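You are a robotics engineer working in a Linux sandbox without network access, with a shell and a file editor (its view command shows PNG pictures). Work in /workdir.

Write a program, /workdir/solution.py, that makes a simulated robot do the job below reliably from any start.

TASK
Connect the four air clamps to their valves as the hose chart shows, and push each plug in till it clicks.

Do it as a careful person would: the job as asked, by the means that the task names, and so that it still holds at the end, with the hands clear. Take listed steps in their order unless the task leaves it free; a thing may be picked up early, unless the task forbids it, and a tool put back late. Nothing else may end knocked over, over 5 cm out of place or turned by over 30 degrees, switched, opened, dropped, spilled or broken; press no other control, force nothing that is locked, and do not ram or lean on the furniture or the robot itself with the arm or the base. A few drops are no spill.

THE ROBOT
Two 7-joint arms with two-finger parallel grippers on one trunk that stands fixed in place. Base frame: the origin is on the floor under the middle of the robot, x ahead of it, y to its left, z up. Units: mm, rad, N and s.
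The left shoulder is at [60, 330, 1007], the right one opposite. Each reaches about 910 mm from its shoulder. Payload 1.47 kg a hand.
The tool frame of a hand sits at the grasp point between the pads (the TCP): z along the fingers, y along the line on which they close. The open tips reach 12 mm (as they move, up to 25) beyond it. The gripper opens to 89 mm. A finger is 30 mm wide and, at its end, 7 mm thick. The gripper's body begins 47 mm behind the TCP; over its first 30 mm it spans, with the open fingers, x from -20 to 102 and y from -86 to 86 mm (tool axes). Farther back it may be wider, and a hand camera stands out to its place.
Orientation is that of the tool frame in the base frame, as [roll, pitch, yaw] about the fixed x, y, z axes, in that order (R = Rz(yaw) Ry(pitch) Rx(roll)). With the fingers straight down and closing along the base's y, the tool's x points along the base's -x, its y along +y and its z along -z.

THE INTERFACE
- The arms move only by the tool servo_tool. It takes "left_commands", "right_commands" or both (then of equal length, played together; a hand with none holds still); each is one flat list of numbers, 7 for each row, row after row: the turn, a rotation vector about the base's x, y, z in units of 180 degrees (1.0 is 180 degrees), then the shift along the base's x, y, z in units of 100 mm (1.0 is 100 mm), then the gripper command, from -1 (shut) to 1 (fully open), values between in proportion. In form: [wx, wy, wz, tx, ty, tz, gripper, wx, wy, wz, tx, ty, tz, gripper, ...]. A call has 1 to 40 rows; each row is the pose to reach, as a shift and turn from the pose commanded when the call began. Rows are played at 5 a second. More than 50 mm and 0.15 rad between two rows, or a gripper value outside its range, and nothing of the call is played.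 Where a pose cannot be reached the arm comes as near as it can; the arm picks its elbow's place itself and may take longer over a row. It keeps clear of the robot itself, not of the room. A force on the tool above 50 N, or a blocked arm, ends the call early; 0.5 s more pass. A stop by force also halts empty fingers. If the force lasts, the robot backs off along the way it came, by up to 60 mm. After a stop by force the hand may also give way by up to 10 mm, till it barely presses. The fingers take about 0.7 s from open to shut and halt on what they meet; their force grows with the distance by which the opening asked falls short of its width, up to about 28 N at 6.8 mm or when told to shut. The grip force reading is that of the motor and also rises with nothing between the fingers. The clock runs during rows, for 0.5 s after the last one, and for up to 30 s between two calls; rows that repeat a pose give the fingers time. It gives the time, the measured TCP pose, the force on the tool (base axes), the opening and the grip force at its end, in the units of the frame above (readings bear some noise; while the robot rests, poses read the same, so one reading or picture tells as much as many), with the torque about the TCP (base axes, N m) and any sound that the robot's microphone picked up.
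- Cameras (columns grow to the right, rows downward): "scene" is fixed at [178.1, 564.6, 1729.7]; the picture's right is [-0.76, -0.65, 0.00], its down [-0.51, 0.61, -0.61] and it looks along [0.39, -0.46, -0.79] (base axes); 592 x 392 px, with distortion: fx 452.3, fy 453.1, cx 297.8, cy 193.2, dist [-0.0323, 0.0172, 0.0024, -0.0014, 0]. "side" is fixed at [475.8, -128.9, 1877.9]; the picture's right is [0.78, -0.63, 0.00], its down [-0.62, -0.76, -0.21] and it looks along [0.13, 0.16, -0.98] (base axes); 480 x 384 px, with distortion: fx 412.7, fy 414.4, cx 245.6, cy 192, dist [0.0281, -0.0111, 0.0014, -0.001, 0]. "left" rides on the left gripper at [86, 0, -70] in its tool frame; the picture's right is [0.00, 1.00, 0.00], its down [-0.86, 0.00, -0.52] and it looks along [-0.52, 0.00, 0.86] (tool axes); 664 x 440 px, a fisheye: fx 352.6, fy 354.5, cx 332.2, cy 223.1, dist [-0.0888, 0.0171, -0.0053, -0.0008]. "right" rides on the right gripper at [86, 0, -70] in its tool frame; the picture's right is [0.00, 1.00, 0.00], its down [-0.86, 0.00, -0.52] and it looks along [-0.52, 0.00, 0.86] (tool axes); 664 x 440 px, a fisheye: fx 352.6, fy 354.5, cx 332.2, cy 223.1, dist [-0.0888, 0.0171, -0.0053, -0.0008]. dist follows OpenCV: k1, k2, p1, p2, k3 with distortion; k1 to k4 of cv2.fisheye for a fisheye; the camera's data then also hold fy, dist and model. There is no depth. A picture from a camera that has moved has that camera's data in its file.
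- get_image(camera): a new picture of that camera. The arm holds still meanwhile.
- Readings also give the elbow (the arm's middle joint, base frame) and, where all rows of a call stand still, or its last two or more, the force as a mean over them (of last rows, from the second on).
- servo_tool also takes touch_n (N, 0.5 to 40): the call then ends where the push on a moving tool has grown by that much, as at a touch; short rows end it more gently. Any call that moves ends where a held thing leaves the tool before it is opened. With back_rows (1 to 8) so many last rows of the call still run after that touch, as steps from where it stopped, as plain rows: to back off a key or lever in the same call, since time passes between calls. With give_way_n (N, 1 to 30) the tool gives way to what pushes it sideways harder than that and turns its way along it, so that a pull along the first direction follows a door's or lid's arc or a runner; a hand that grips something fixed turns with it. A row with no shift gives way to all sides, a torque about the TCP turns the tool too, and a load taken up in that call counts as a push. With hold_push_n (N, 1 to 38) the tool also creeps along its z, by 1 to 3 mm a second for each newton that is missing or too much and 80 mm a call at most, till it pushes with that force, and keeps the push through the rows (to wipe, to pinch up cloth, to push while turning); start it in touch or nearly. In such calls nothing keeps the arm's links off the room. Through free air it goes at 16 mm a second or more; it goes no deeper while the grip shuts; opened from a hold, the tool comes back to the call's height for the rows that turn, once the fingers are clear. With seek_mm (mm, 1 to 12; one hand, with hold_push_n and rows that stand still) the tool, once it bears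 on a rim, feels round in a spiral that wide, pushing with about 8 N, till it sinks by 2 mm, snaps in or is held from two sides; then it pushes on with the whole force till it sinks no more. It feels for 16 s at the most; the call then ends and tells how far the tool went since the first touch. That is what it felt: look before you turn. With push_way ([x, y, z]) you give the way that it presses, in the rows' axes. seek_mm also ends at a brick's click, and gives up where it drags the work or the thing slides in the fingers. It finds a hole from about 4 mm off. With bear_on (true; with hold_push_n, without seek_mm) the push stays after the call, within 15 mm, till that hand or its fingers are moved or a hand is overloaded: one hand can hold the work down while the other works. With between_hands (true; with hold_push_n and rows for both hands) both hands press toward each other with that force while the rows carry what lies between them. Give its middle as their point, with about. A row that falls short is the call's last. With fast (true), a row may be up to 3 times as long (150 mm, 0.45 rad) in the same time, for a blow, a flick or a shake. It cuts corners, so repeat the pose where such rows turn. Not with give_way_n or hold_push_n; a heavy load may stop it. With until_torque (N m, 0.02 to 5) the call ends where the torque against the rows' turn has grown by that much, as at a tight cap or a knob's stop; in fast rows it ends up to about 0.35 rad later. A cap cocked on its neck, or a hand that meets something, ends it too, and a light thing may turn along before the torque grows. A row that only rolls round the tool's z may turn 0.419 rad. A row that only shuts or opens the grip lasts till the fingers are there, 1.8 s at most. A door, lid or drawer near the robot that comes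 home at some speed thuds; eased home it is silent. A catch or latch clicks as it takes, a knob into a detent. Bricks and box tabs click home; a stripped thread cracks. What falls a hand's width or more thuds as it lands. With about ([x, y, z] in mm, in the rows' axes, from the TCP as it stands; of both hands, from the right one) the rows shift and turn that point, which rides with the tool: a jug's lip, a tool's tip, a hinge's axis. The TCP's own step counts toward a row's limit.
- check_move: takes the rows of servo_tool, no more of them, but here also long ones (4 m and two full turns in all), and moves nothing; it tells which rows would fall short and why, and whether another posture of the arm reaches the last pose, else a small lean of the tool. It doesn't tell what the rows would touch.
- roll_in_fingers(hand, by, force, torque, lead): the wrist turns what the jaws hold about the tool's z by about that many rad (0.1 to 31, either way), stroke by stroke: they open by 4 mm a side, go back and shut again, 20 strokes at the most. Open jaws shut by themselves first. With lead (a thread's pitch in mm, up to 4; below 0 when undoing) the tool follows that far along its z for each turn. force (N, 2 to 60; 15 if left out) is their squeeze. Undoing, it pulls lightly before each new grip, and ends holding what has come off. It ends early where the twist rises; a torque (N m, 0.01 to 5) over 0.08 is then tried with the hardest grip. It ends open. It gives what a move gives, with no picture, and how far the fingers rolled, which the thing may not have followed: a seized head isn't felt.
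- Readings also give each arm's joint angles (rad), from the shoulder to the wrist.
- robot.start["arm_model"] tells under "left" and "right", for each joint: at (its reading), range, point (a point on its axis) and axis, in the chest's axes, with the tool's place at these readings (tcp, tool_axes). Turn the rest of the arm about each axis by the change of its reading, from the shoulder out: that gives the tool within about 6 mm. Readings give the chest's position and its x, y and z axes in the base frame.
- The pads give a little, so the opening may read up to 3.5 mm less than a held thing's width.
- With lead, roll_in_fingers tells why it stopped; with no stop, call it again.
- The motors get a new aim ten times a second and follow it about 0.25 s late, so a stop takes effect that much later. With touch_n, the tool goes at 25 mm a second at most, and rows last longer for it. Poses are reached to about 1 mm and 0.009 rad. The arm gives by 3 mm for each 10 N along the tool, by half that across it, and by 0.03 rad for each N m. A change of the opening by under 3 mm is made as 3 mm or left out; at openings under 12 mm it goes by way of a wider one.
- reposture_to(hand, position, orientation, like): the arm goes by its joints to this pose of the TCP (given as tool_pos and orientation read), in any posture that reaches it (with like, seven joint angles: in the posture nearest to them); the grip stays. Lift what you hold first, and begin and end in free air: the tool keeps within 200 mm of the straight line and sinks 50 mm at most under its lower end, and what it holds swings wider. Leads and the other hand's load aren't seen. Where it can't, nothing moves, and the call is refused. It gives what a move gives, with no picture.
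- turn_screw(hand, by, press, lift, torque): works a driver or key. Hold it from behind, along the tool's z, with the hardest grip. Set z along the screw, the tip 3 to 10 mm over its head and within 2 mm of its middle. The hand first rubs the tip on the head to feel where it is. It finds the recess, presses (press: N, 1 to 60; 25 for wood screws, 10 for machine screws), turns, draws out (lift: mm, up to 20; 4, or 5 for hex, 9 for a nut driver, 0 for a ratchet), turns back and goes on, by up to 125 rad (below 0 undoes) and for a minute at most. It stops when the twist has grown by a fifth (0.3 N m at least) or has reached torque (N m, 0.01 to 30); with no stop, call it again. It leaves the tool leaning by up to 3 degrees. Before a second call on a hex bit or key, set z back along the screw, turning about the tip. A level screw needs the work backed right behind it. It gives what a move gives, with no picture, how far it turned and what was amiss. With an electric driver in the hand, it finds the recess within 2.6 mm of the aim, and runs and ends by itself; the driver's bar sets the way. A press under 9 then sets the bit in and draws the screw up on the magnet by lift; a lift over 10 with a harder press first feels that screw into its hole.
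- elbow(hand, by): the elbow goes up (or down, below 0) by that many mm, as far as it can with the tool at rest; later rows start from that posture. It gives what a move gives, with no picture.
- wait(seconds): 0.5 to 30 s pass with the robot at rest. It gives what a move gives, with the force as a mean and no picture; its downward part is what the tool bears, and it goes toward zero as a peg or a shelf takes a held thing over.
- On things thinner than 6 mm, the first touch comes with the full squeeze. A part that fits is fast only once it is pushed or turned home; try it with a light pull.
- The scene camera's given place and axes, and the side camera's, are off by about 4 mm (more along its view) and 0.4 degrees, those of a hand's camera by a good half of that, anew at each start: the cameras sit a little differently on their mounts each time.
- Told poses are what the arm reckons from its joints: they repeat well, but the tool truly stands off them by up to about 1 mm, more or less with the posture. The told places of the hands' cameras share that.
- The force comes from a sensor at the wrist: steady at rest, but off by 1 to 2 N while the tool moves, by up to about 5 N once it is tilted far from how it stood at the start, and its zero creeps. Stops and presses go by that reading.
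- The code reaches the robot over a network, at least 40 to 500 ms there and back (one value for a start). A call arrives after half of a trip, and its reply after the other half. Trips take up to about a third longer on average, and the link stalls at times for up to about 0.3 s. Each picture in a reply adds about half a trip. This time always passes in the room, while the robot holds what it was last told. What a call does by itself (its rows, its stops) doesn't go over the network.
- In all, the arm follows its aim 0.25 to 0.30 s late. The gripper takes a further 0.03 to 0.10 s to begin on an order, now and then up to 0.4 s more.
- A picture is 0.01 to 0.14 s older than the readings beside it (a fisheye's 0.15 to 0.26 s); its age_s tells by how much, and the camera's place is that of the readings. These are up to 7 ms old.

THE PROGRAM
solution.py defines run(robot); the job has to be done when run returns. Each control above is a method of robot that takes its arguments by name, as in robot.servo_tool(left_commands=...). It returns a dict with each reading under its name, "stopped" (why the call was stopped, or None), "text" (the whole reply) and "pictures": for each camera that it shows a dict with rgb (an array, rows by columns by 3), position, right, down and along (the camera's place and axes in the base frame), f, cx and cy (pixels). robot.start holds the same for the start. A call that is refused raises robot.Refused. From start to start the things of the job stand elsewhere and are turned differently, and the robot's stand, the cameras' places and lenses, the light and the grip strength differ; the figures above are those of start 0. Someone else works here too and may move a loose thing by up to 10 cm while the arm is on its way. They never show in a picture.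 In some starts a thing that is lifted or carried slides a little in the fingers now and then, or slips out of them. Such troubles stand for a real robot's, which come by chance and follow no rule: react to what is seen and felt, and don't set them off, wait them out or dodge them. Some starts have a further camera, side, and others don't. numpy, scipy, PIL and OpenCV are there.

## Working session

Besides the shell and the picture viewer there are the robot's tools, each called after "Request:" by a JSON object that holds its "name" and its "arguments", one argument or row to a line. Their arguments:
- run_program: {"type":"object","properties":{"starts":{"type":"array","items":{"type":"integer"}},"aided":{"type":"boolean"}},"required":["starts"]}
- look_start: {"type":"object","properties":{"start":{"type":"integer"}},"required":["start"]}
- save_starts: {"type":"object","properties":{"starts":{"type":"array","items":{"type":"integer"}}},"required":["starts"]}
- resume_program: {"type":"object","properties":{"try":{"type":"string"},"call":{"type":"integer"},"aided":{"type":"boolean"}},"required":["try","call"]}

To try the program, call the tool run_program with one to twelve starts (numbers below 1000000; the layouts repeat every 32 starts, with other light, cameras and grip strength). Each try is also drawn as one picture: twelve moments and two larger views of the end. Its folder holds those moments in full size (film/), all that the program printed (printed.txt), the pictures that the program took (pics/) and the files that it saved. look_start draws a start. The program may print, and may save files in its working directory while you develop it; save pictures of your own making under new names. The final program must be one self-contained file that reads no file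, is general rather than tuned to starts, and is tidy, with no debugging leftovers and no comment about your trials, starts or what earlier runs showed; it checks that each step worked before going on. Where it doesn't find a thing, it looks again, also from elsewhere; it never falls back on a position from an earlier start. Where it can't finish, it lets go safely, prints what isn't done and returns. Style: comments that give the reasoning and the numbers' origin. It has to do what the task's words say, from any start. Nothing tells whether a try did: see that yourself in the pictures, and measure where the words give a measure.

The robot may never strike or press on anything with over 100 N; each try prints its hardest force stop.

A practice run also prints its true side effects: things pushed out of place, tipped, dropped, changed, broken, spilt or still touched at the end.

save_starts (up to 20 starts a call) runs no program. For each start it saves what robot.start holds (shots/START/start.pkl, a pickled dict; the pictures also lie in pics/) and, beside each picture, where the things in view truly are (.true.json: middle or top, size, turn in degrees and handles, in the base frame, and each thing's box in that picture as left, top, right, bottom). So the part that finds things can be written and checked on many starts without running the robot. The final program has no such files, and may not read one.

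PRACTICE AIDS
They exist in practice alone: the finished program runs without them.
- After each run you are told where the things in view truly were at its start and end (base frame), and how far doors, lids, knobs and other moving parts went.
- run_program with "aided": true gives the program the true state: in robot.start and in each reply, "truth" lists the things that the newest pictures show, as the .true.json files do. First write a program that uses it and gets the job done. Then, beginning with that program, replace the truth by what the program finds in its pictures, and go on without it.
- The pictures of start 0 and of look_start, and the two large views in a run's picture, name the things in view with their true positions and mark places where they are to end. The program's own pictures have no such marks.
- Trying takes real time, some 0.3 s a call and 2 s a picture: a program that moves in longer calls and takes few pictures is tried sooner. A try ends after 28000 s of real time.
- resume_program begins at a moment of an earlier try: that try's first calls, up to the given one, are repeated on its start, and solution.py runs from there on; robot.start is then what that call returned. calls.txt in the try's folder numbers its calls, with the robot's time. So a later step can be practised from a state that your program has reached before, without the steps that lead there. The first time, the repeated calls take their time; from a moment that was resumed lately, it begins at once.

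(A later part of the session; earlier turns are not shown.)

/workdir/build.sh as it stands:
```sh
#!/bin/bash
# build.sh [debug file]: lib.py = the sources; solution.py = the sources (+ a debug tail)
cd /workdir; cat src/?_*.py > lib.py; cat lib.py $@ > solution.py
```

View /workdir/v/a.png

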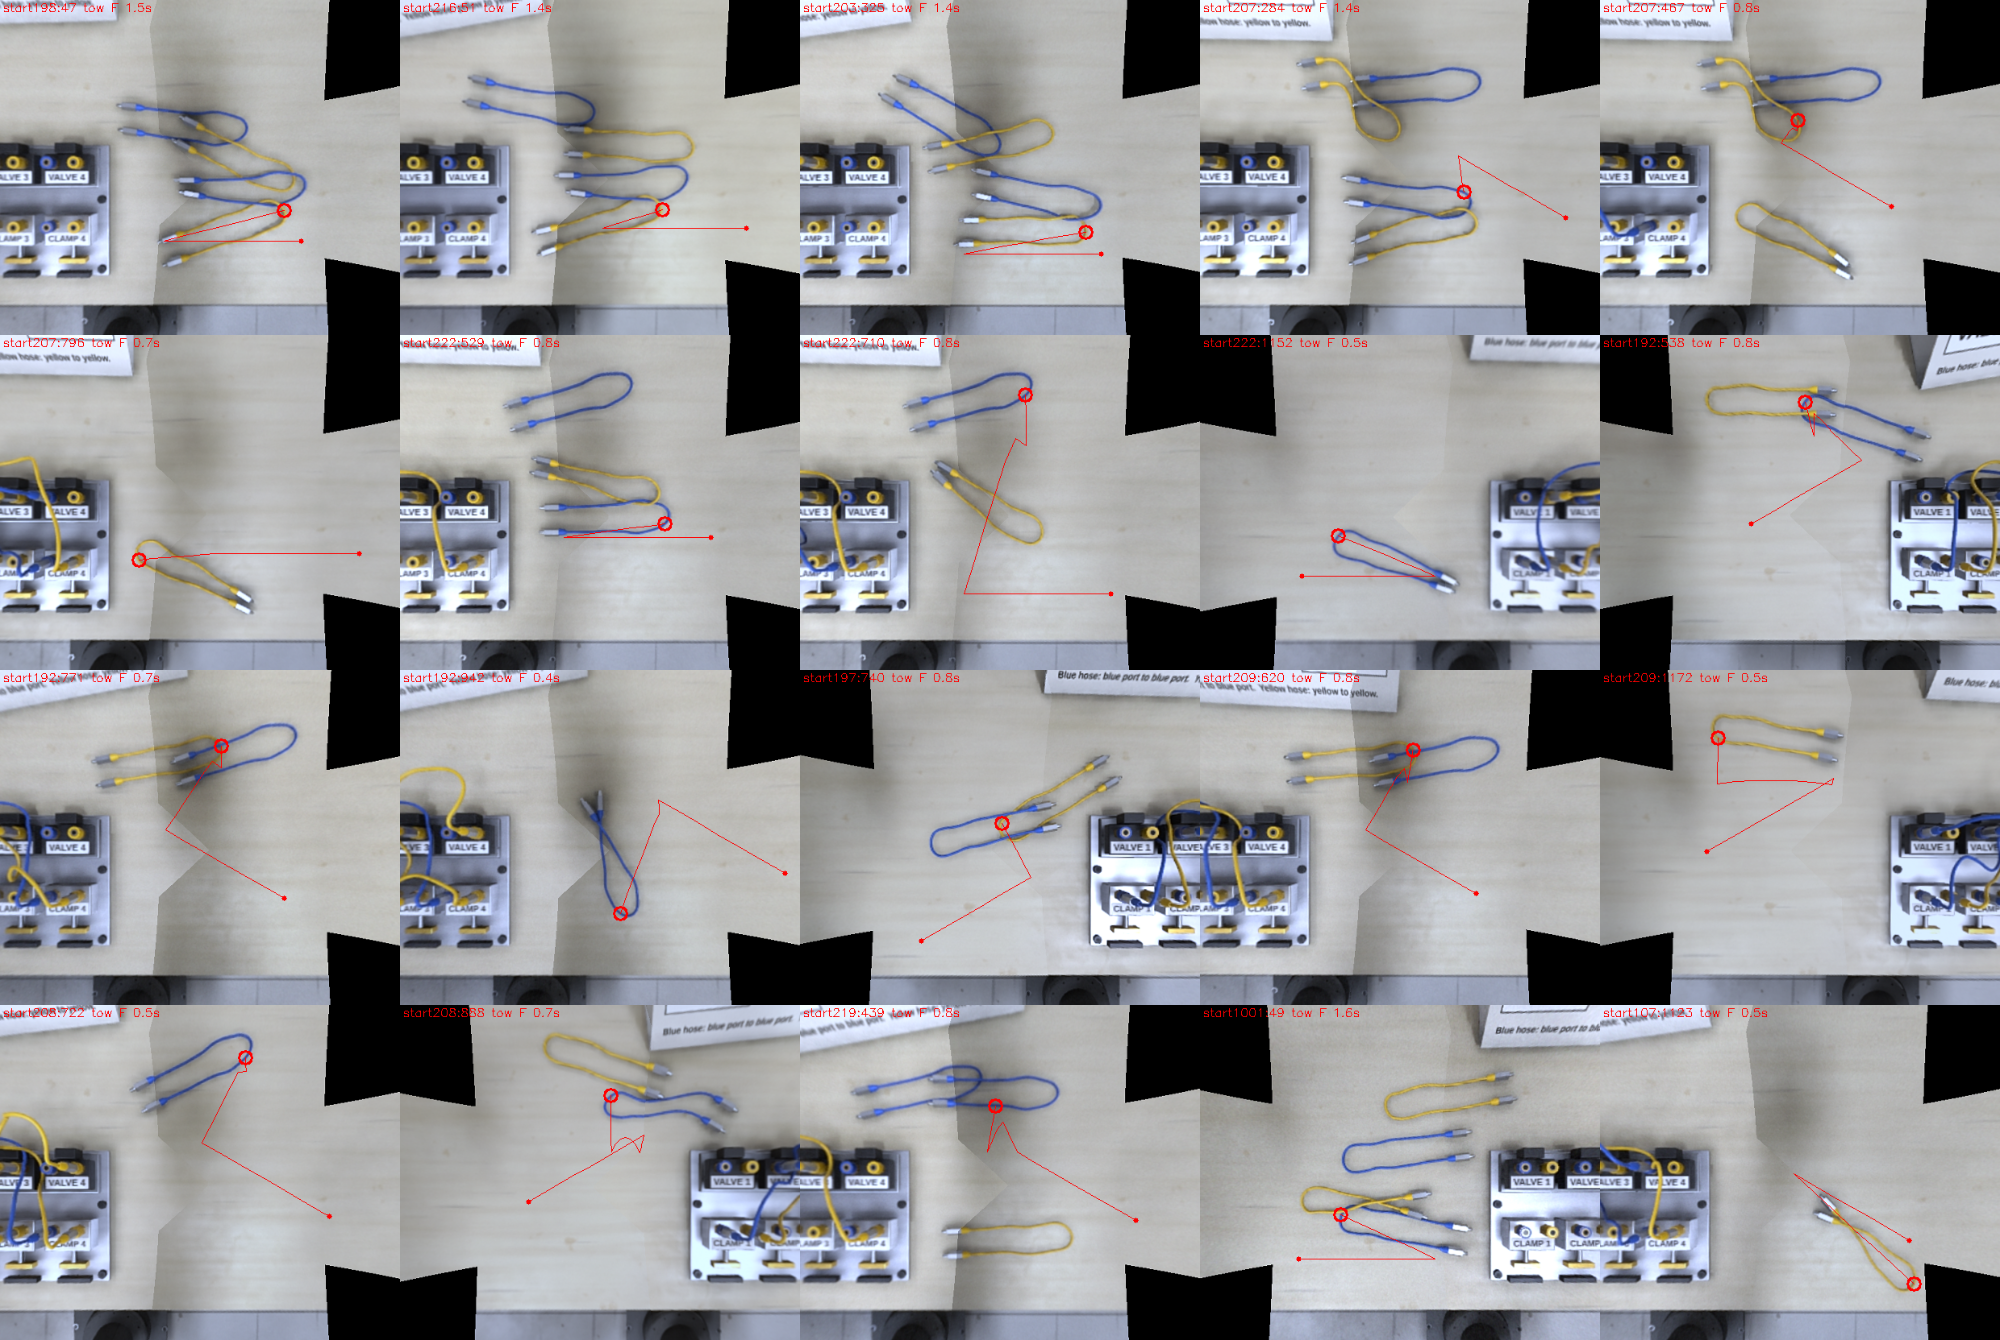

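```bash
cd /workdir && ./build.sh debug_tail.py && wc -l solution.py src/* && ls && cat debug_tail.py
```

```text
  1827 solution.py
   127 src/a_geo.py
   122 src/b_plate.py
   220 src/c_bench.py
    81 src/d_chart.py
   179 src/e_arm.py
    64 src/f_room.py
   305 src/g_plan.py
   360 src/h_hand.py
   271 src/i_job.py
  3556 total
base.py
build.sh
dbg.py
debug_tail.py
e.py
ed.py
exp1.py
exp2.py
exp3.py
exp4.py
fl.py
geo.py
kin.py
lg.py
lg.sh
lib.py
log.txt
mkres.py
mm.py
mont.py
old
pics
pv.py
res.py
rr.py
runs
rv.sh
shots
show.sh
solution.py
sp.py
src
start0
t1.py
t10.py
t11.py
t12.py
t13.py
t14.py
t15.py
t16.py
t17.py
t18.py
t19.py
t2.py
t20.py
t21.py
t22.py
t23.py
t24.py
t25.py
t26.py
t27.py
t28.py
t29.py
t3.py
t30.py
t31.py
t32.py
t33.py
t34.py
t35.py
t36.py
t37.py
t38.py
t39.py
t4.py
t40.py
t41.py
t42.py
t43.py
t44.py
t45.py
t46.py
t47.py
t5.py
t6.py
t7.py
t8.py
t9.py
tt.py
up.py
v


# ======== DEBUG TAIL ========
import time as _t, pickle as _pk, traceback as _tb
np.set_printoptions(precision=1, suppress=True, linewidth=200)
_log = open('log.txt', 'w', buffering=1); _S = {'t': 0, 'n': 0, 'call': 0}
def _L(*a): print('%6.1f #%d' % (_S['t'], _S['call']), *a, file=_log)
def _f(v):
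    if isinstance(v, Plug): return '%s(%.0f,%.0f,%.0f|%.2f)' % ((v.colour or 's')[0], v.neck[0], v.neck[1], np.degrees(v.angle), v.score) + ('t%.0f' % np.degrees(v.tilt) if v.tilt else '')
    if isinstance(v, Grasp): return 'G[%s %.0f]' % (_f(v.plug), np.degrees(v.slant))
    if isinstance(v, Errand): return 'E' + _f(v.port) + ('' if v.outward is None else '@%.0f' % np.degrees(v.outward))
    if isinstance(v, Arm): return v.name[0]
    if isinstance(v, (Map, View)): return '.'
    if isinstance(v, tuple) and len(v) == 3 and v[0] in ('clamp', 'valve') if isinstance(v, tuple) and v and isinstance(v[0], str) else False: return '%s%d%s' % (v[0][0].upper(), v[1] + 1, v[2][0])
    if isinstance(v, np.ndarray): return 'R' if v.shape == (3, 3) else str(v) if v.size < 17 else 'arr'
    if isinstance(v, (list, tuple)): return '(' + ' '.join(_f(x) for x in v[:9]) + ')'
    if isinstance(v, (float, np.floating)): return '%.2f' % v
    return str(v)[:150]
def _wrap(cls, name, quiet=False):
    raw = cls.__dict__.get(name)
    if raw is None: return
    static = isinstance(raw, staticmethod); f = getattr(cls, name)
    def g(*a, **k):
        t = _t.process_time(); args = ' '.join(_f(x) for x in a[0 if static else 1:])
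        if not quiet: _L('>', name, args[:60] if name not in ('regrip', 'pick') else '')
        try: r = f(*a, **k)
        except Setback as e: _L('!', name, e); raise
        if quiet or r is not None: _L('<', name, args if name == 'bring' else '', '=', _f(r))
        return r
    setattr(cls, name, staticmethod(g) if static else g)
for _n in 'find_plate read_chart tow pick regrip unplug park'.split(): _wrap(Hand, _n)
_sg = Hand.slide
def _slide(h, g, c):
    r = _sg(h, g, c); _L('< sight = %s/%.1f' % ('?' if r is None else '%.1f' % r, h.plate.centre[2] - (h.pos + h.axes @ (g.tip + (r or 0) * g.way))[2])); return r
Hand.slide = _slide
_dw = Hand.insert
def _ins(h, g, route, front, port):
    _L('errand', _f(port), 'front %.0f slant %.0f skew %.0f' % (np.degrees(front) % 360, np.degrees(g.slant), np.degrees(g.skew))); _dw(h, g, route, front, port)
    if 'truth' in h.robot.start:
        h.look(); m = h.plate.mouth(port); T = _S['truth']; T = T['things'] if isinstance(T, dict) else T
        _L('truez', [t['centre'][2] for t in T if 'plug' in t['name'] and np.hypot(*(t['centre'] - m)[:2]) < 6])
Hand.insert = _ins
_ac = Map.anchor_cost
def _acost(m, p, a):
    r = _ac(m, p, a); _L('anchor_cost', _f(p), '%.1f' % r); return r
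Map.anchor_cost = _acost
for _n in 'inspect press_home'.split(): _wrap(Hand, _n, True)
_se = Hand.seat
def _seat(h, g, a, f):
    r, w = _se(h, g, a, f); _L('< seat  =', r if 1.6 < -w[2] < 6 else None); _L('way', w); return r, w
Hand.seat = _seat
for _n in 'begin finish verify read_chart'.split(): _wrap(Job, _n)
for _n in 'bring'.split(): _wrap(Job, _n, True)
for _n in 'staging_spots'.split(): _wrap(Planner, _n, True)
def _wrapf(name):
    f = globals()[name]
    def g(*a):
        r = f(*a); _L('<', name, '=', _f(r)); return r
    globals()[name] = g
_br = Job.bring
def _bring(j, h, b, p, e, *a):
    _L('clutter %.2f' % clutter(b, p), 'u', b.uncovered(p)); return _br(j, h, b, p, e, *a)
Job.bring = _bring
for _n in 'hoses free_end plugged'.split(): _wrapf(_n)
_tw = Job.tow
def _tow(j, h, b, p, s, w):
    _L('towing', 'LHF'[w], _f(p), len(s)); return _tw(j, h, b, p, s, w)
Job.tow = _tow
def _draw(m, plugs, k=1.3):
    im = np.uint8(np.clip(m.rgb * 1.2, 0, 255))[..., ::-1].copy(); k = k * (1 if m.grid.step < 1 else m.grid.step); im = cv2.resize(im, None, fx=k, fy=k)[::-1, ::-1].copy(); H, W = im.shape[:2]
    def px(p): g = ((np.asarray(p)[:2] - m.grid.origin) / m.grid.step + .5) * k; return (int(round(W - g[1] - .5)), int(round(H - g[0] - .5)))
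    for p in plugs:
        cv2.polylines(im, [np.array([px(p.at(a, l)) for a, l in ((0, -6.3), (23, -6.3), (32, 0), (23, 6.3), (0, 6.3))])], True, (0, 0, 255), 1)
        cv2.putText(im, '%.2f' % p.score, px(p.at(36)), 0, .4, (0, 90, 0), 1)
    cv2.putText(im, '#%d %.0fs' % (_S['call'], _S['t']), (5, 18), 0, .6, (0, 0, 255), 2)
    return im
_plugs = Map.plugs
def _pl(m, *a, **k):
    r = _plugs(m, *a, **k); _L('plugs', _f(r))
    cv2.imwrite('%s_%04d.jpg' % ('m' if m.grid.step >= 1 else 'c', _S['call']), _draw(m, r)); return r
Map.plugs = _pl
class _Spy:
    def __init__(s, r): s.r = r; s.start = r.start; s.Refused = r.Refused
    def __getattr__(s, n):
        def g(**k):
            _S['call'] += 1; r = getattr(s.r, n)(**k); _S['t'] = r.get('time', _S['t']); _S['truth'] = r.get('truth')
            h = k.get('hand') or ('left' if 'left_commands' in k else 'right' if 'right_commands' in k else None)
            if h: _L('   ', n[:5], len(k.get(h + '_commands', [])) // 7, np.array(r[h + '_tool_pos']), 'F', np.array(r[h + '_force']), 'w', r[h + '_width'], 'q', np.array(r[h + '_joint angles']), r['stopped'] or '', r.get('heard') or '', 'SHORT' if 'short' in r['text'] or 'reach' in r['text'] else '')
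            elif r.get('heard'): _L('   ', n, r['heard'])
            return r
        return g
_run = run
def run(robot):
    t = _t.time(); import builtins
    globals()['print'] = lambda *a, **k: builtins.print(*a, **k) if k else (builtins.print(*a), _L('PRINT', *a))
    try: _run(_Spy(robot))
    except Exception: _tb.print_exc(file=_log); print(_tb.format_exc()[-400:])
    print('end t=%.0f real=%.0f calls=%d' % (_S['t'], _t.time() - t, _S['call']))
```

```bash
cd /workdir && cat src/a_geo.py src/b_plate.py src/c_bench.py
```

```text
"""Connects four air clamps to their valves as the hose chart shows.

The hand cameras find the plate with its sixteen ports, the chart and the loose hoses.
Each arm then serves its own side of the bench, one plug at a time:

1. It maps the bench and picks the hose that lies most freely.
2. It takes one plug, lays the hose out over bare bench, and pushes that plug into the outer port.
3. It maps the bench again, follows the same hose to its other plug, and pushes that into the inner port.

A plug counts as home only when its click was heard, and all ports are looked at once more at the end.
A plug that cannot be taken where it lies is first towed by its hose. After any setback the work
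goes on from a fresh look. Lengths are in mm, angles in rad and forces in N, in the robot's base frame.
"""
import collections
import itertools

import cv2
import numpy as np
from scipy.optimize import least_squares
from scipy.spatial.transform import Rotation

UP = np.array([0.0, 0.0, 1.0])
COLOURS = ("blue", "yellow")


def unit(v):
    v = np.asarray(v, float)
    return v / np.linalg.norm(v)


def heading(angle):
    return np.array([np.cos(angle), np.sin(angle), 0.0])


def azimuth(v):
    return np.arctan2(v[1], v[0])


def wrap(angle):
    return (angle + np.pi) % (2 * np.pi) - np.pi


def turn(rotvec):
    return Rotation.from_rotvec(rotvec).as_matrix()


def turn_between(a, b):
    """The rotation vector that takes orientation a to orientation b."""
    return Rotation.from_matrix(b @ a.T).as_rotvec()


def frame(z, x):
    """Tool axes with the given z and with x as near to the given one as can be."""
    z = unit(z)
    x = unit(x - z * np.dot(x, z))
    return np.stack([x, np.cross(z, x), z], 1)


def ramp(value, low, high):
    return np.clip((value - low) / (high - low), 0, 1)


def lattice(*ranges):
    return np.array(list(itertools.product(*ranges)), float)


def box_distance(points, low, high):
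    return np.linalg.norm(np.maximum(np.maximum(low - points, points - high), 0), axis=1)


def lookup(image, uv):
    """Bilinear samples of an image at columns and rows uv, zero outside it."""
    flat = uv.reshape(-1, 2).astype(np.float32)
    count = len(flat)
    # cv2.remap takes no side over 32767, so the list is folded into rows.
    flat = np.pad(flat, ((0, -count % 256), (0, 0))).reshape(-1, 256, 2)
    values = cv2.remap(image, flat, None, cv2.INTER_LINEAR)
    return values.reshape((-1,) + image.shape[2:])[:count].reshape(uv.shape[:-1] + image.shape[2:])


def white_balance(picture):
    """Gains that take out a hand camera's colour cast, from a picture with the fingers wide open.

    The fingers fill these pixels then. Where steel looks neutral, they read 7 % more red and 5 % less blue than green.
    """
    fingers = np.asarray(picture["rgb"], float)[310:370, np.r_[160:195, 470:505]].mean((0, 1))
    return np.float32([1.07, 1, 0.95] * (fingers[1] / fingers))


class View:
    """A picture of a hand's fisheye camera, with the camera's pose."""

    def __init__(self, picture, mount=np.zeros(6), gains=1):
        self.picture = picture
        self.rgb = np.asarray(picture["rgb"], np.float32) * gains
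        self.grey = self.rgb.mean(2)
        self.remount(mount)

    def remount(self, mount):
        """Corrects the told pose by a turn and a shift in the camera's own axes."""
        axes = np.array([self.picture[k] for k in ("right", "down", "along")], float).T
        self.pos = np.array(self.picture["position"], float) + axes @ mount[3:]
        self.axes = axes @ turn(mount[:3])

    def project(self, points):
        d = (points - self.pos) @ self.axes
        r = np.hypot(d[..., 0], d[..., 1]) + 1e-9
        t = np.minimum(np.arctan2(r, d[..., 2]), 1.5)
        k, t2 = self.picture["dist"], t * t
        scale = t * (1 + t2 * (k[0] + t2 * (k[1] + t2 * (k[2] + t2 * k[3])))) / r
        return np.stack([self.picture["f"] * d[..., 0] * scale + self.picture["cx"],
                         self.picture["fy"] * d[..., 1] * scale + self.picture["cy"]], -1)

    def sample(self, image, points):
        return lookup(image, self.project(points))


class Grid:
    """A level raster in the base frame; rows run along x and columns along y."""

    def __init__(self, x, y, z, step=1.0):
        self.origin, self.step = np.array([x[0], y[0]], float), step
        xs, ys = np.meshgrid(np.arange(*x, step), np.arange(*y, step), indexing="ij")
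        self.points = np.stack([xs, ys, np.full_like(xs, z)], -1)

    def sample(self, image, points):
        return lookup(image, ((points[..., :2] - self.origin) / self.step)[..., ::-1])


# ---------------------------------------------------------------- the plate

# The fixture, measured from pictures (mm): two rows of four blocks, each block
# with a blue port on the left and a yellow one on the right.
ROW_X = {"clamp": -43.5, "valve": 43.5}
BLOCK_PITCH, PORT_PITCH = 80.0, 36.0
PORTS = [(row, block, colour) for row in ROW_X for block in range(4) for colour in COLOURS]
PORT_LAYOUT = np.array([[ROW_X[row], (1.5 - block) * BLOCK_PITCH + (0.5 - COLOURS.index(colour)) * PORT_PITCH, 0]
                        for row, block, colour in PORTS])
PORT_HEIGHT = 53.0          # a collar's top over the bench
BENCH_GUESS = 740.0         # a usual bench height; only the first search uses it
SPOKES = np.array([heading(a) for a in np.arange(12) * np.pi / 6])


class Plate:
    """The fixture's pose: x, y, z of the middle between the ports' mouths, and yaw."""

    def __init__(self, pose):
        self.centre, self.axes = np.array(pose[:3]), turn(UP * pose[3])
        self.bench = pose[2] - PORT_HEIGHT
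        self.mouths = self.centre + PORT_LAYOUT @ self.axes.T

    def mouth(self, port):
        return self.mouths[PORTS.index(port)]

    def local(self, points):
        return (points - self.centre) @ self.axes


def hole_scores(view, points):
    """How much each point looks like an open port's middle, 0 to 1.

    The hole is a dark disc of 2.8 mm radius in a brass ring, and has to be
    darker than that ring nearly all round, which print and shadows are not.
    """
    middle = view.sample(view.grey, points[..., None, :] + 1.2 * SPOKES[::3]).mean(-1)
    ring = view.sample(view.grey, points[..., None, :] + 4.3 * SPOKES)
    ring = np.sort(ring, -1)[..., 1]
    return np.clip((ring - middle) / (ring + 15), 0, 1)


def warmth(rgb):
    """Red against blue, -1 (blue) to 1 (yellow); shadow and light hardly change it."""
    return (rgb[..., 0] - rgb[..., 2]) / (rgb[..., 0] + rgb[..., 2] + 10)


def plugged(views, plate):
    """For each port, how much more it looks plugged than open in these views, -1 to 1."""
    patch = Grid((-1.5, 1.6), (-1.5, 1.6), 0, 0.5).points.reshape(-1, 3)
    signs = np.array([[-1 if port[2] == "blue" else 1] for port in PORTS])
    votes = []
    for view in views:
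        # A standing plug's boot is 22 to 33 mm over the mouth.
        boots = view.sample(warmth(view.rgb), plate.mouths[:, None] + 26 * UP + 2.5 * SPOKES)
        holes = hole_scores(view, plate.mouths[:, None] + patch).max(1)
        votes.append(ramp(signs * boots, 0.2, 0.45).mean(1) - ramp(holes, 0.15, 0.4))
    return np.mean(votes, 0)


def search_plate(view):
    """A rough pose of the plate from one picture, or None."""
    grid = Grid((400, 1000), (-450, 450), BENCH_GUESS + PORT_HEIGHT, 1.5)
    holes = hole_scores(view, grid.points)
    collars = view.sample(warmth(view.rgb), grid.points[..., None, :] + 6.3 * SPOKES[::2]).mean(-1)
    # Spreading the peaks by 6 mm allows for the camera's error and the guessed height.
    maps = {colour: cv2.dilate((holes * ramp(sign * collars, 0, 0.2)).astype(np.float32), np.ones((9, 9)))
            for colour, sign in zip(COLOURS, (-1, 1))}
    best = (0, None)
    for yaw in np.radians(np.arange(-30, 31, 1.5)):
        votes = sum(np.roll(maps[port[2]], -np.rint(offset[:2] / grid.step).astype(int), (0, 1))
                    for port, offset in zip(PORTS, PORT_LAYOUT @ turn(UP * yaw).T))
        votes = cv2.blur(votes, (5, 5))
        peak = np.unravel_index(votes.argmax(), votes.shape)
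        best = max(best, (votes[peak], (*grid.points[peak], yaw)), key=lambda b: b[0])
    # An open port scores about 0.5, so this asks for six of the sixteen; the fit checks the rest.
    return np.array(best[1]) if best[0] > 3 else None


def spot_holes(view, plate, reach):
    """Indices and pixels of the open ports that show within reach (mm) of their place."""
    patch = Grid((-reach, reach + 0.1), (-reach, reach + 0.1), 0, 0.5).points.reshape(-1, 3)
    disc = Grid((-4, 4.1), (-4, 4.1), 0, 0.25).points.reshape(-1, 3)
    disc = disc[np.linalg.norm(disc, axis=1) <= 4]
    indices, pixels = [], []
    for index, mouth in enumerate(plate.mouths):
        scores = hole_scores(view, mouth + patch)
        if scores.max() < 0.25:
            continue
        middle = mouth + patch[scores.argmax()]
        for _ in range(3):
            grey = view.sample(view.grey, middle + disc)
            dark = np.maximum((grey.min() + np.percentile(grey, 75)) / 2 - grey, 0) + 1e-6
            middle = middle + dark @ disc / dark.sum()
        indices.append(index)
        pixels.append(view.project(middle))
    return indices, np.reshape(pixels, (-1, 2))


def fit_plate(views, pose):
    """Fits the plate's pose and the camera's mounting error to the ports in four views.

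    Returns the plate, the mount and how many holes agree with them.
    """
    # The mount's spread is the robot's stated one: 0.25 degrees and 2 mm, more along the view.
    spread = np.array([0.004, 0.004, 0.004, 2.0, 2.0, 4.0])
    x = np.r_[pose, np.zeros(6)]
    # The hand turns round from view to view, which doubles the mount's error: so the views join one by one.
    for count, reach in ((1, 9), (2, 9), (3, 9), (4, 9), (4, 6), (4, 3)):
        seen = [spot_holes(view, Plate(x), reach) for view in views[:count]]

        def errors(x):
            mouths = Plate(x).mouths
            for view in views:
                view.remount(x[4:])
            parts = [(view.project(mouths[indices]) - pixels).ravel() for view, (indices, pixels) in zip(views, seen)]
            return np.r_[np.concatenate(parts), x[4:] / spread]

        x = least_squares(errors, x, loss="soft_l1", x_scale=np.r_[1, 1, 1, 0.004, spread]).x
        misses = np.linalg.norm(errors(x)[:-6].reshape(-1, 2), axis=1)
    return Plate(x), x[4:], int((misses < 2).sum())


# ------------------------------------------------- plugs and hoses on the bench

# A plug, measured from pictures (mm). Lengths count from its neck, where the
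# coloured boot meets the steel hexagon; the nipple is the last 9 mm.
PLUG_TIP, PLUG_HEX, PLUG_BOOT = 32.0, 23.0, 12.0
PLUG_AXIS = 5.5             # a lying plug's axis over the bench
HOSE_LENGTH = 345.0         # from boot to boot
HOSE_STEP = 5.0             # hoses are traced in steps of this length


class Plug:
    """A plug that lies on the bench; its hose may lift its boot, which tilts it nose down."""

    def __init__(self, colour, neck, angle, score, tilt=0.0):
        self.colour, self.neck, self.angle, self.score, self.tilt = colour, neck, angle, score, tilt
        self.way, self.side = np.cos(tilt) * heading(angle) - np.sin(tilt) * UP, heading(angle + np.pi / 2)
        self.top = np.cross(self.way, self.side)

    def at(self, along, across=0.0):
        return self.neck + np.multiply.outer(along, self.way) + np.multiply.outer(across, self.side)

    def turned(self, angle, about):
        """The same plug, turned on the bench about a place along it."""
        neck = self.at(about) - turn(UP * angle) @ self.way * about
        return Plug(self.colour, neck, self.angle + angle, self.score, self.tilt)

    def distance(self, other):
        """How far the two ends lie from those of another plug, on average."""
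        ends = np.array([-PLUG_BOOT, PLUG_TIP])
        return np.linalg.norm(self.at(ends) - other.at(ends), axis=1).mean()


BOOT_SPOTS = np.r_[lattice((-2.5, -4.5, -6.5), (-3, 0, 3)), lattice((-9,), (-2, 2))]
HEX_SPOTS = lattice(np.arange(3, 22, 3), (-3.5, 0, 3.5))
FLANK_SPOTS = lattice(np.arange(3, 22, 3), (-10, 10))
TAIL_SPOTS = lattice((-12, -15, -18), (0,))


class Map:
    """The bench from above, from pictures that were all taken from one point."""

    def __init__(self, views, plate, x, y, step=1.0):
        self.plate, self.eye, self.traces = plate, views[0].pos, {}
        self.grid = Grid(x, y, plate.bench + PLUG_AXIS, step)
        # The plate hides the bench under its base and, seen aslant, behind its blocks.
        self.on_plate = False
        for height, margin in ((0, 0), (PORT_HEIGHT, 12)):
            share = height / (self.eye[2] - plate.bench)
            local = plate.local(self.grid.points + share * (self.eye - self.grid.points))
            self.on_plate |= (np.abs(local[..., 0] + 33) < 108 - margin) & (np.abs(local[..., 1]) < 170 - margin)
        rgb = np.zeros(local.shape, np.float32)
        quality = np.zeros(local.shape[:2])
        for view in views:
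            uv = view.project(self.grid.points)
            colours, margin = lookup(view.rgb, uv), self.margin(uv, len(views) > 1)
            # Most of what is in view is bench; dividing by it takes out the colour cast.
            lit = (margin > 0) & ~self.on_plate & (colours.sum(-1) > 150)
            if lit.any():
                better = margin > quality
                rgb[better] = (150 * colours / np.median(colours[lit], 0))[better]
                quality = np.maximum(quality, margin)
        # Against the bench, steel reads -0.12, a blue boot -0.55 and a yellow one 0.6.
        self.rgb, self.tint = rgb, warmth(rgb)
        self.colour = {"blue": ramp(-self.tint, 0.16, 0.45), "yellow": ramp(self.tint, 0.05, 0.45)}
        soft, grey = (cv2.GaussianBlur(image, (0, 0), 0.7 / step) for image in (self.tint, rgb.mean(-1)))
        # A hexagon that mirrors the lamp has no tint left, but is brighter than the bench round it.
        around = cv2.medianBlur(np.uint8(np.clip(grey, 40, 255)), int(30 / step) + 1)
        self.glint = ramp(grey / around, 1.08, 1.2) * (np.abs(soft) < 0.1)
        self.steel = np.maximum(ramp(-soft, 0.03, 0.08) * (1 - ramp(-soft, 0.18, 0.26)), self.glint)
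        self.bare = (np.abs(soft) < 0.08) & (grey > 70) & (self.glint < 0.5)
        self.room = self.room_without([])

    def room_without(self, plugs):
        """Each place's distance to the nearest thing other than these plugs and their hoses."""
        bare = self.bare.astype(np.uint8)
        for plug in plugs:
            for point in (*self.course(plug), *plug.at(np.arange(-PLUG_BOOT, PLUG_TIP + 1, 4))[:, :2]):
                row, column = np.rint((point - self.grid.origin) / self.grid.step).astype(int).tolist()
                cv2.circle(bare, (column, row), int(10 / self.grid.step), 1, -1)
        return self.grid.step * cv2.distanceTransform(bare * ~self.on_plate, cv2.DIST_L2, 5)

    @staticmethod
    def margin(uv, fingers_open):
        """Pixels to the picture's rim, its dark corners or the open fingers."""
        u, v = np.abs(uv[..., 0] - 332), uv[..., 1]
        margin = np.minimum(np.minimum(v, 420 - v), 325 - np.hypot(u, v - 223))
        return np.minimum(margin, np.maximum(265 - v, 105 - u)) if fingers_open else margin

    def spots(self, image, poses, spots):
        """The image's mean over spots in a plug's own axes, for poses (x, y, angle)."""
        cos, sin = np.cos(poses[..., 2:]), np.sin(poses[..., 2:])
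        points = np.stack([poses[..., :1] + cos * spots[:, 0] - sin * spots[:, 1],
                           poses[..., 1:2] + sin * spots[:, 0] + cos * spots[:, 1]], -1)
        return self.grid.sample(image, points).mean(-1)

    def plug_scores(self, colour, poses):
        paint = self.colour[colour]
        # The blurred edge of a blue hose has steel's tint, and so has the plate: neither counts.
        steel = self.spots(self.steel * ~self.on_plate - paint, poses, HEX_SPOTS)
        return (self.spots(paint, poses, BOOT_SPOTS) * steel
                * (1 - 0.8 * self.spots(self.steel, poses, FLANK_SPOTS))
                * (0.7 + 0.3 * self.spots(paint, poses, TAIL_SPOTS)))

    def settle(self, colour, pose):
        """Refines a plug's pose: centred across it, and along it on the boot's face."""
        paint = self.colour[colour]
        # Other hoses are left out, so that one beside the plug doesn't draw the fit.
        steel = np.maximum(ramp(-self.tint, 0.02, 0.09), self.glint) * (1 - np.maximum(*self.colour.values()))
        hexagon, boot = np.arange(4, 23, 2), np.arange(-10, -1, 2)
        for size in (1.0, 0.5, 0.25, 0.12):
            poses = pose + lattice(*[range(-2, 3)] * 3) * size * [0.8, 0.8, 0.05]
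            fit = (self.spots(paint, poses, lattice(np.arange(-2.5, 0, 0.5), range(-3, 4)))
                   - self.spots(paint, poses, lattice(np.arange(0.5, 3, 0.5), range(-3, 4))))
            for across in range(9):
                weight = 0.5 * np.cos(across * np.pi / 11)
                fit += weight * (1.5 * self.spots(steel, poses, lattice(hexagon, (-across, across)))
                                 + 0.7 * self.spots(paint, poses, lattice(boot, (-0.8 * across, 0.8 * across)))
                                 + 0.3 * self.spots(steel, poses, lattice((26, 28), (-0.5 * across, 0.5 * across))))
            pose = poses[fit.argmax()]
        neck = np.array([pose[0], pose[1], self.plate.bench + PLUG_AXIS])
        # The boot's face is seen at its top, 4.5 mm over the axis: take out that parallax.
        sight, way = self.eye - neck, heading(pose[2])
        return neck + way * 4.5 * (sight @ way) / sight[2], wrap(pose[2])

    def plugs(self, least=0.25):
        """The plugs on the bench, the clearest first."""
        offsets = lattice((-2, 0, 2), (-2, 0, 2), np.arange(0, 2 * np.pi, 0.1))
        offsets[:, :2] += 4.5 * np.stack([np.cos(offsets[:, 2]), np.sin(offsets[:, 2])], 1)
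        found = []
        for colour in COLOURS:
            # Boots are the places where the colour is wider than a hose.
            wide = cv2.GaussianBlur(self.colour[colour], (0, 0), 3 / self.grid.step)
            window = np.ones((int(5 / self.grid.step),) * 2)
            peaks = (wide > 0.4) & (wide == cv2.dilate(wide, window)) & ~self.on_plate
            for x, y, _ in self.grid.points[peaks]:
                poses = offsets + [x, y, 0]
                scores = self.plug_scores(colour, poses)
                if scores.max() > least:
                    found.append((scores.max(), colour, poses[scores.argmax()]))
        plugs = []
        for score, colour, pose in sorted(found, key=lambda f: -f[0]):
            middle = pose[:2] + 10 * heading(pose[2])[:2]
            if all(np.linalg.norm(plug.at(10)[:2] - middle) > 10 for plug in plugs):
                plugs.append(Plug(colour, *self.settle(colour, pose), score))
        return plugs

    def trace(self, plug):
        """Follows the hose from a plug's boot, by a beam search that favours gentle bends.

        For each step, gives the paths that were kept (cheapest first), their headings and their costs.
        A step over bare bench costs 1.
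        """
        if plug in self.traces:
            return self.traces[plug]
        own = cv2.GaussianBlur(self.colour[plug.colour], (0, 0), 1.0)
        # Where the other colour crosses, the hose may well run underneath.
        cover = self.colour[COLOURS[1 - COLOURS.index(plug.colour)]]
        cover = ramp(cv2.dilate(cover, np.ones((3, 3))), 0, 0.5)
        hose = np.maximum(0.85 * ramp(own, 0.02, 0.35) + 0.15 * own, 0.6 * cover)
        bends = np.radians([0, -4, 4, -9, 9, -15, 15, -22, 22, -31, 31])
        paths = plug.at(-PLUG_BOOT)[None, None, :2]
        angles, costs, last_bends = np.array([plug.angle + np.pi]), np.zeros(1), np.zeros(1)
        steps = self.traces[plug] = [(paths, angles, costs)]
        for _ in range(int(1.2 * HOSE_LENGTH / HOSE_STEP)):
            new_angles = angles[:, None] + bends
            strides = HOSE_STEP * np.stack([np.cos(new_angles), np.sin(new_angles)], -1)
            points = paths[:, -1:] + strides
            new_costs = (costs[:, None] + 1 - self.grid.sample(hose, points) + 1.5 * bends ** 2
                         + 1.5 * (bends - last_bends[:, None]) ** 2).ravel()
            order = np.argsort(new_costs)
            cells = np.rint(np.c_[points.reshape(-1, 2) / 2, new_angles.ravel() / 0.15]) @ [1, 2048, 2048 ** 2]
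            keep = order[np.sort(np.unique(cells[order], return_index=True)[1])[:250]]
            paths = np.concatenate([paths[keep // len(bends)], points.reshape(-1, 1, 2)[keep]], 1)
            angles, costs, last_bends = new_angles.ravel()[keep], new_costs[keep], bends[keep % len(bends)]
            steps.append((paths, angles, costs))
        return steps

    def course(self, plug, share=0.6):
        """The likeliest course of a plug's hose, as a rule to a little past its middle."""
        return self.trace(plug)[int(share * HOSE_LENGTH / HOSE_STEP)][0][0]

    def leads_onto_plate(self, plug):
        return self.grid.sample(np.float32(self.on_plate), self.course(plug, 0.8)).max() > 0.5

    def fold(self, plug):
        """To which side of a plug its hose is folded: 1 for its left, -1 for its right."""
        strides = np.diff(self.course(plug), axis=0)
        return -np.sign(wrap(np.diff(np.arctan2(strides[:, 1], strides[:, 0]))).sum())

    def uncovered(self, plug):
        """For how many mm behind a plug no hose of the other colour lies over its own."""
        course = np.r_[plug.at(np.array([0, -HOSE_STEP]))[:, :2], self.course(plug)]
        points = np.linspace(course[:-1], course[1:], 5, endpoint=False, axis=1)
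        across = np.diff(course, axis=0)[:, None, ::-1] * [1, -1] / HOSE_STEP
        own = np.max([self.grid.sample(self.colour[plug.colour], points + k * across) for k in range(-2, 3)], 0)
        other = self.grid.sample(self.colour[COLOURS[1 - COLOURS.index(plug.colour)]], points)
        return np.flatnonzero(((other > 0.4) & (own < 0.25)).ravel()).min(initial=HOSE_LENGTH)

    def pair_cost(self, a, b):
        """How badly two plugs do as the two ends of one hose: about 5 if they are, 25 or more if not."""
        cost = 25
        for one, other in ((a, b), (b, a)):
            for count, (paths, angles, costs) in enumerate(self.trace(one)):
                near = ((np.linalg.norm(paths[:, -1] - other.at(-PLUG_BOOT)[:2], axis=1) < HOSE_STEP)
                        & (np.cos(angles - other.angle) > 0.6))
                cost = min(cost, costs.min(initial=25, where=near) + abs(count * HOSE_STEP - HOSE_LENGTH) / 12)
        # A hose that nobody has touched lies folded, its plugs side by side.
        offset = b.neck - a.neck
        folded = abs(offset @ a.way) < 14 and 28 < abs(offset @ a.side) < 48 and a.way @ b.way > 0.9
        return cost + (0 if folded else 6)

    def anchor_cost(self, plug, mouth):
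        """Likewise for a plug's hose leading to the plug that stands in a port."""
        sight = mouth + 50 * UP - self.eye
        seen = (self.eye + sight * (self.plate.bench - self.eye[2]) / sight[2])[:2]
        # The hose arches toward the camera there, so it only has to come near.
        return min(costs.min(initial=25, where=np.linalg.norm(paths[:, -1] - seen, axis=1) < 70)
                   for paths, _, costs in self.trace(plug)[25:])
```

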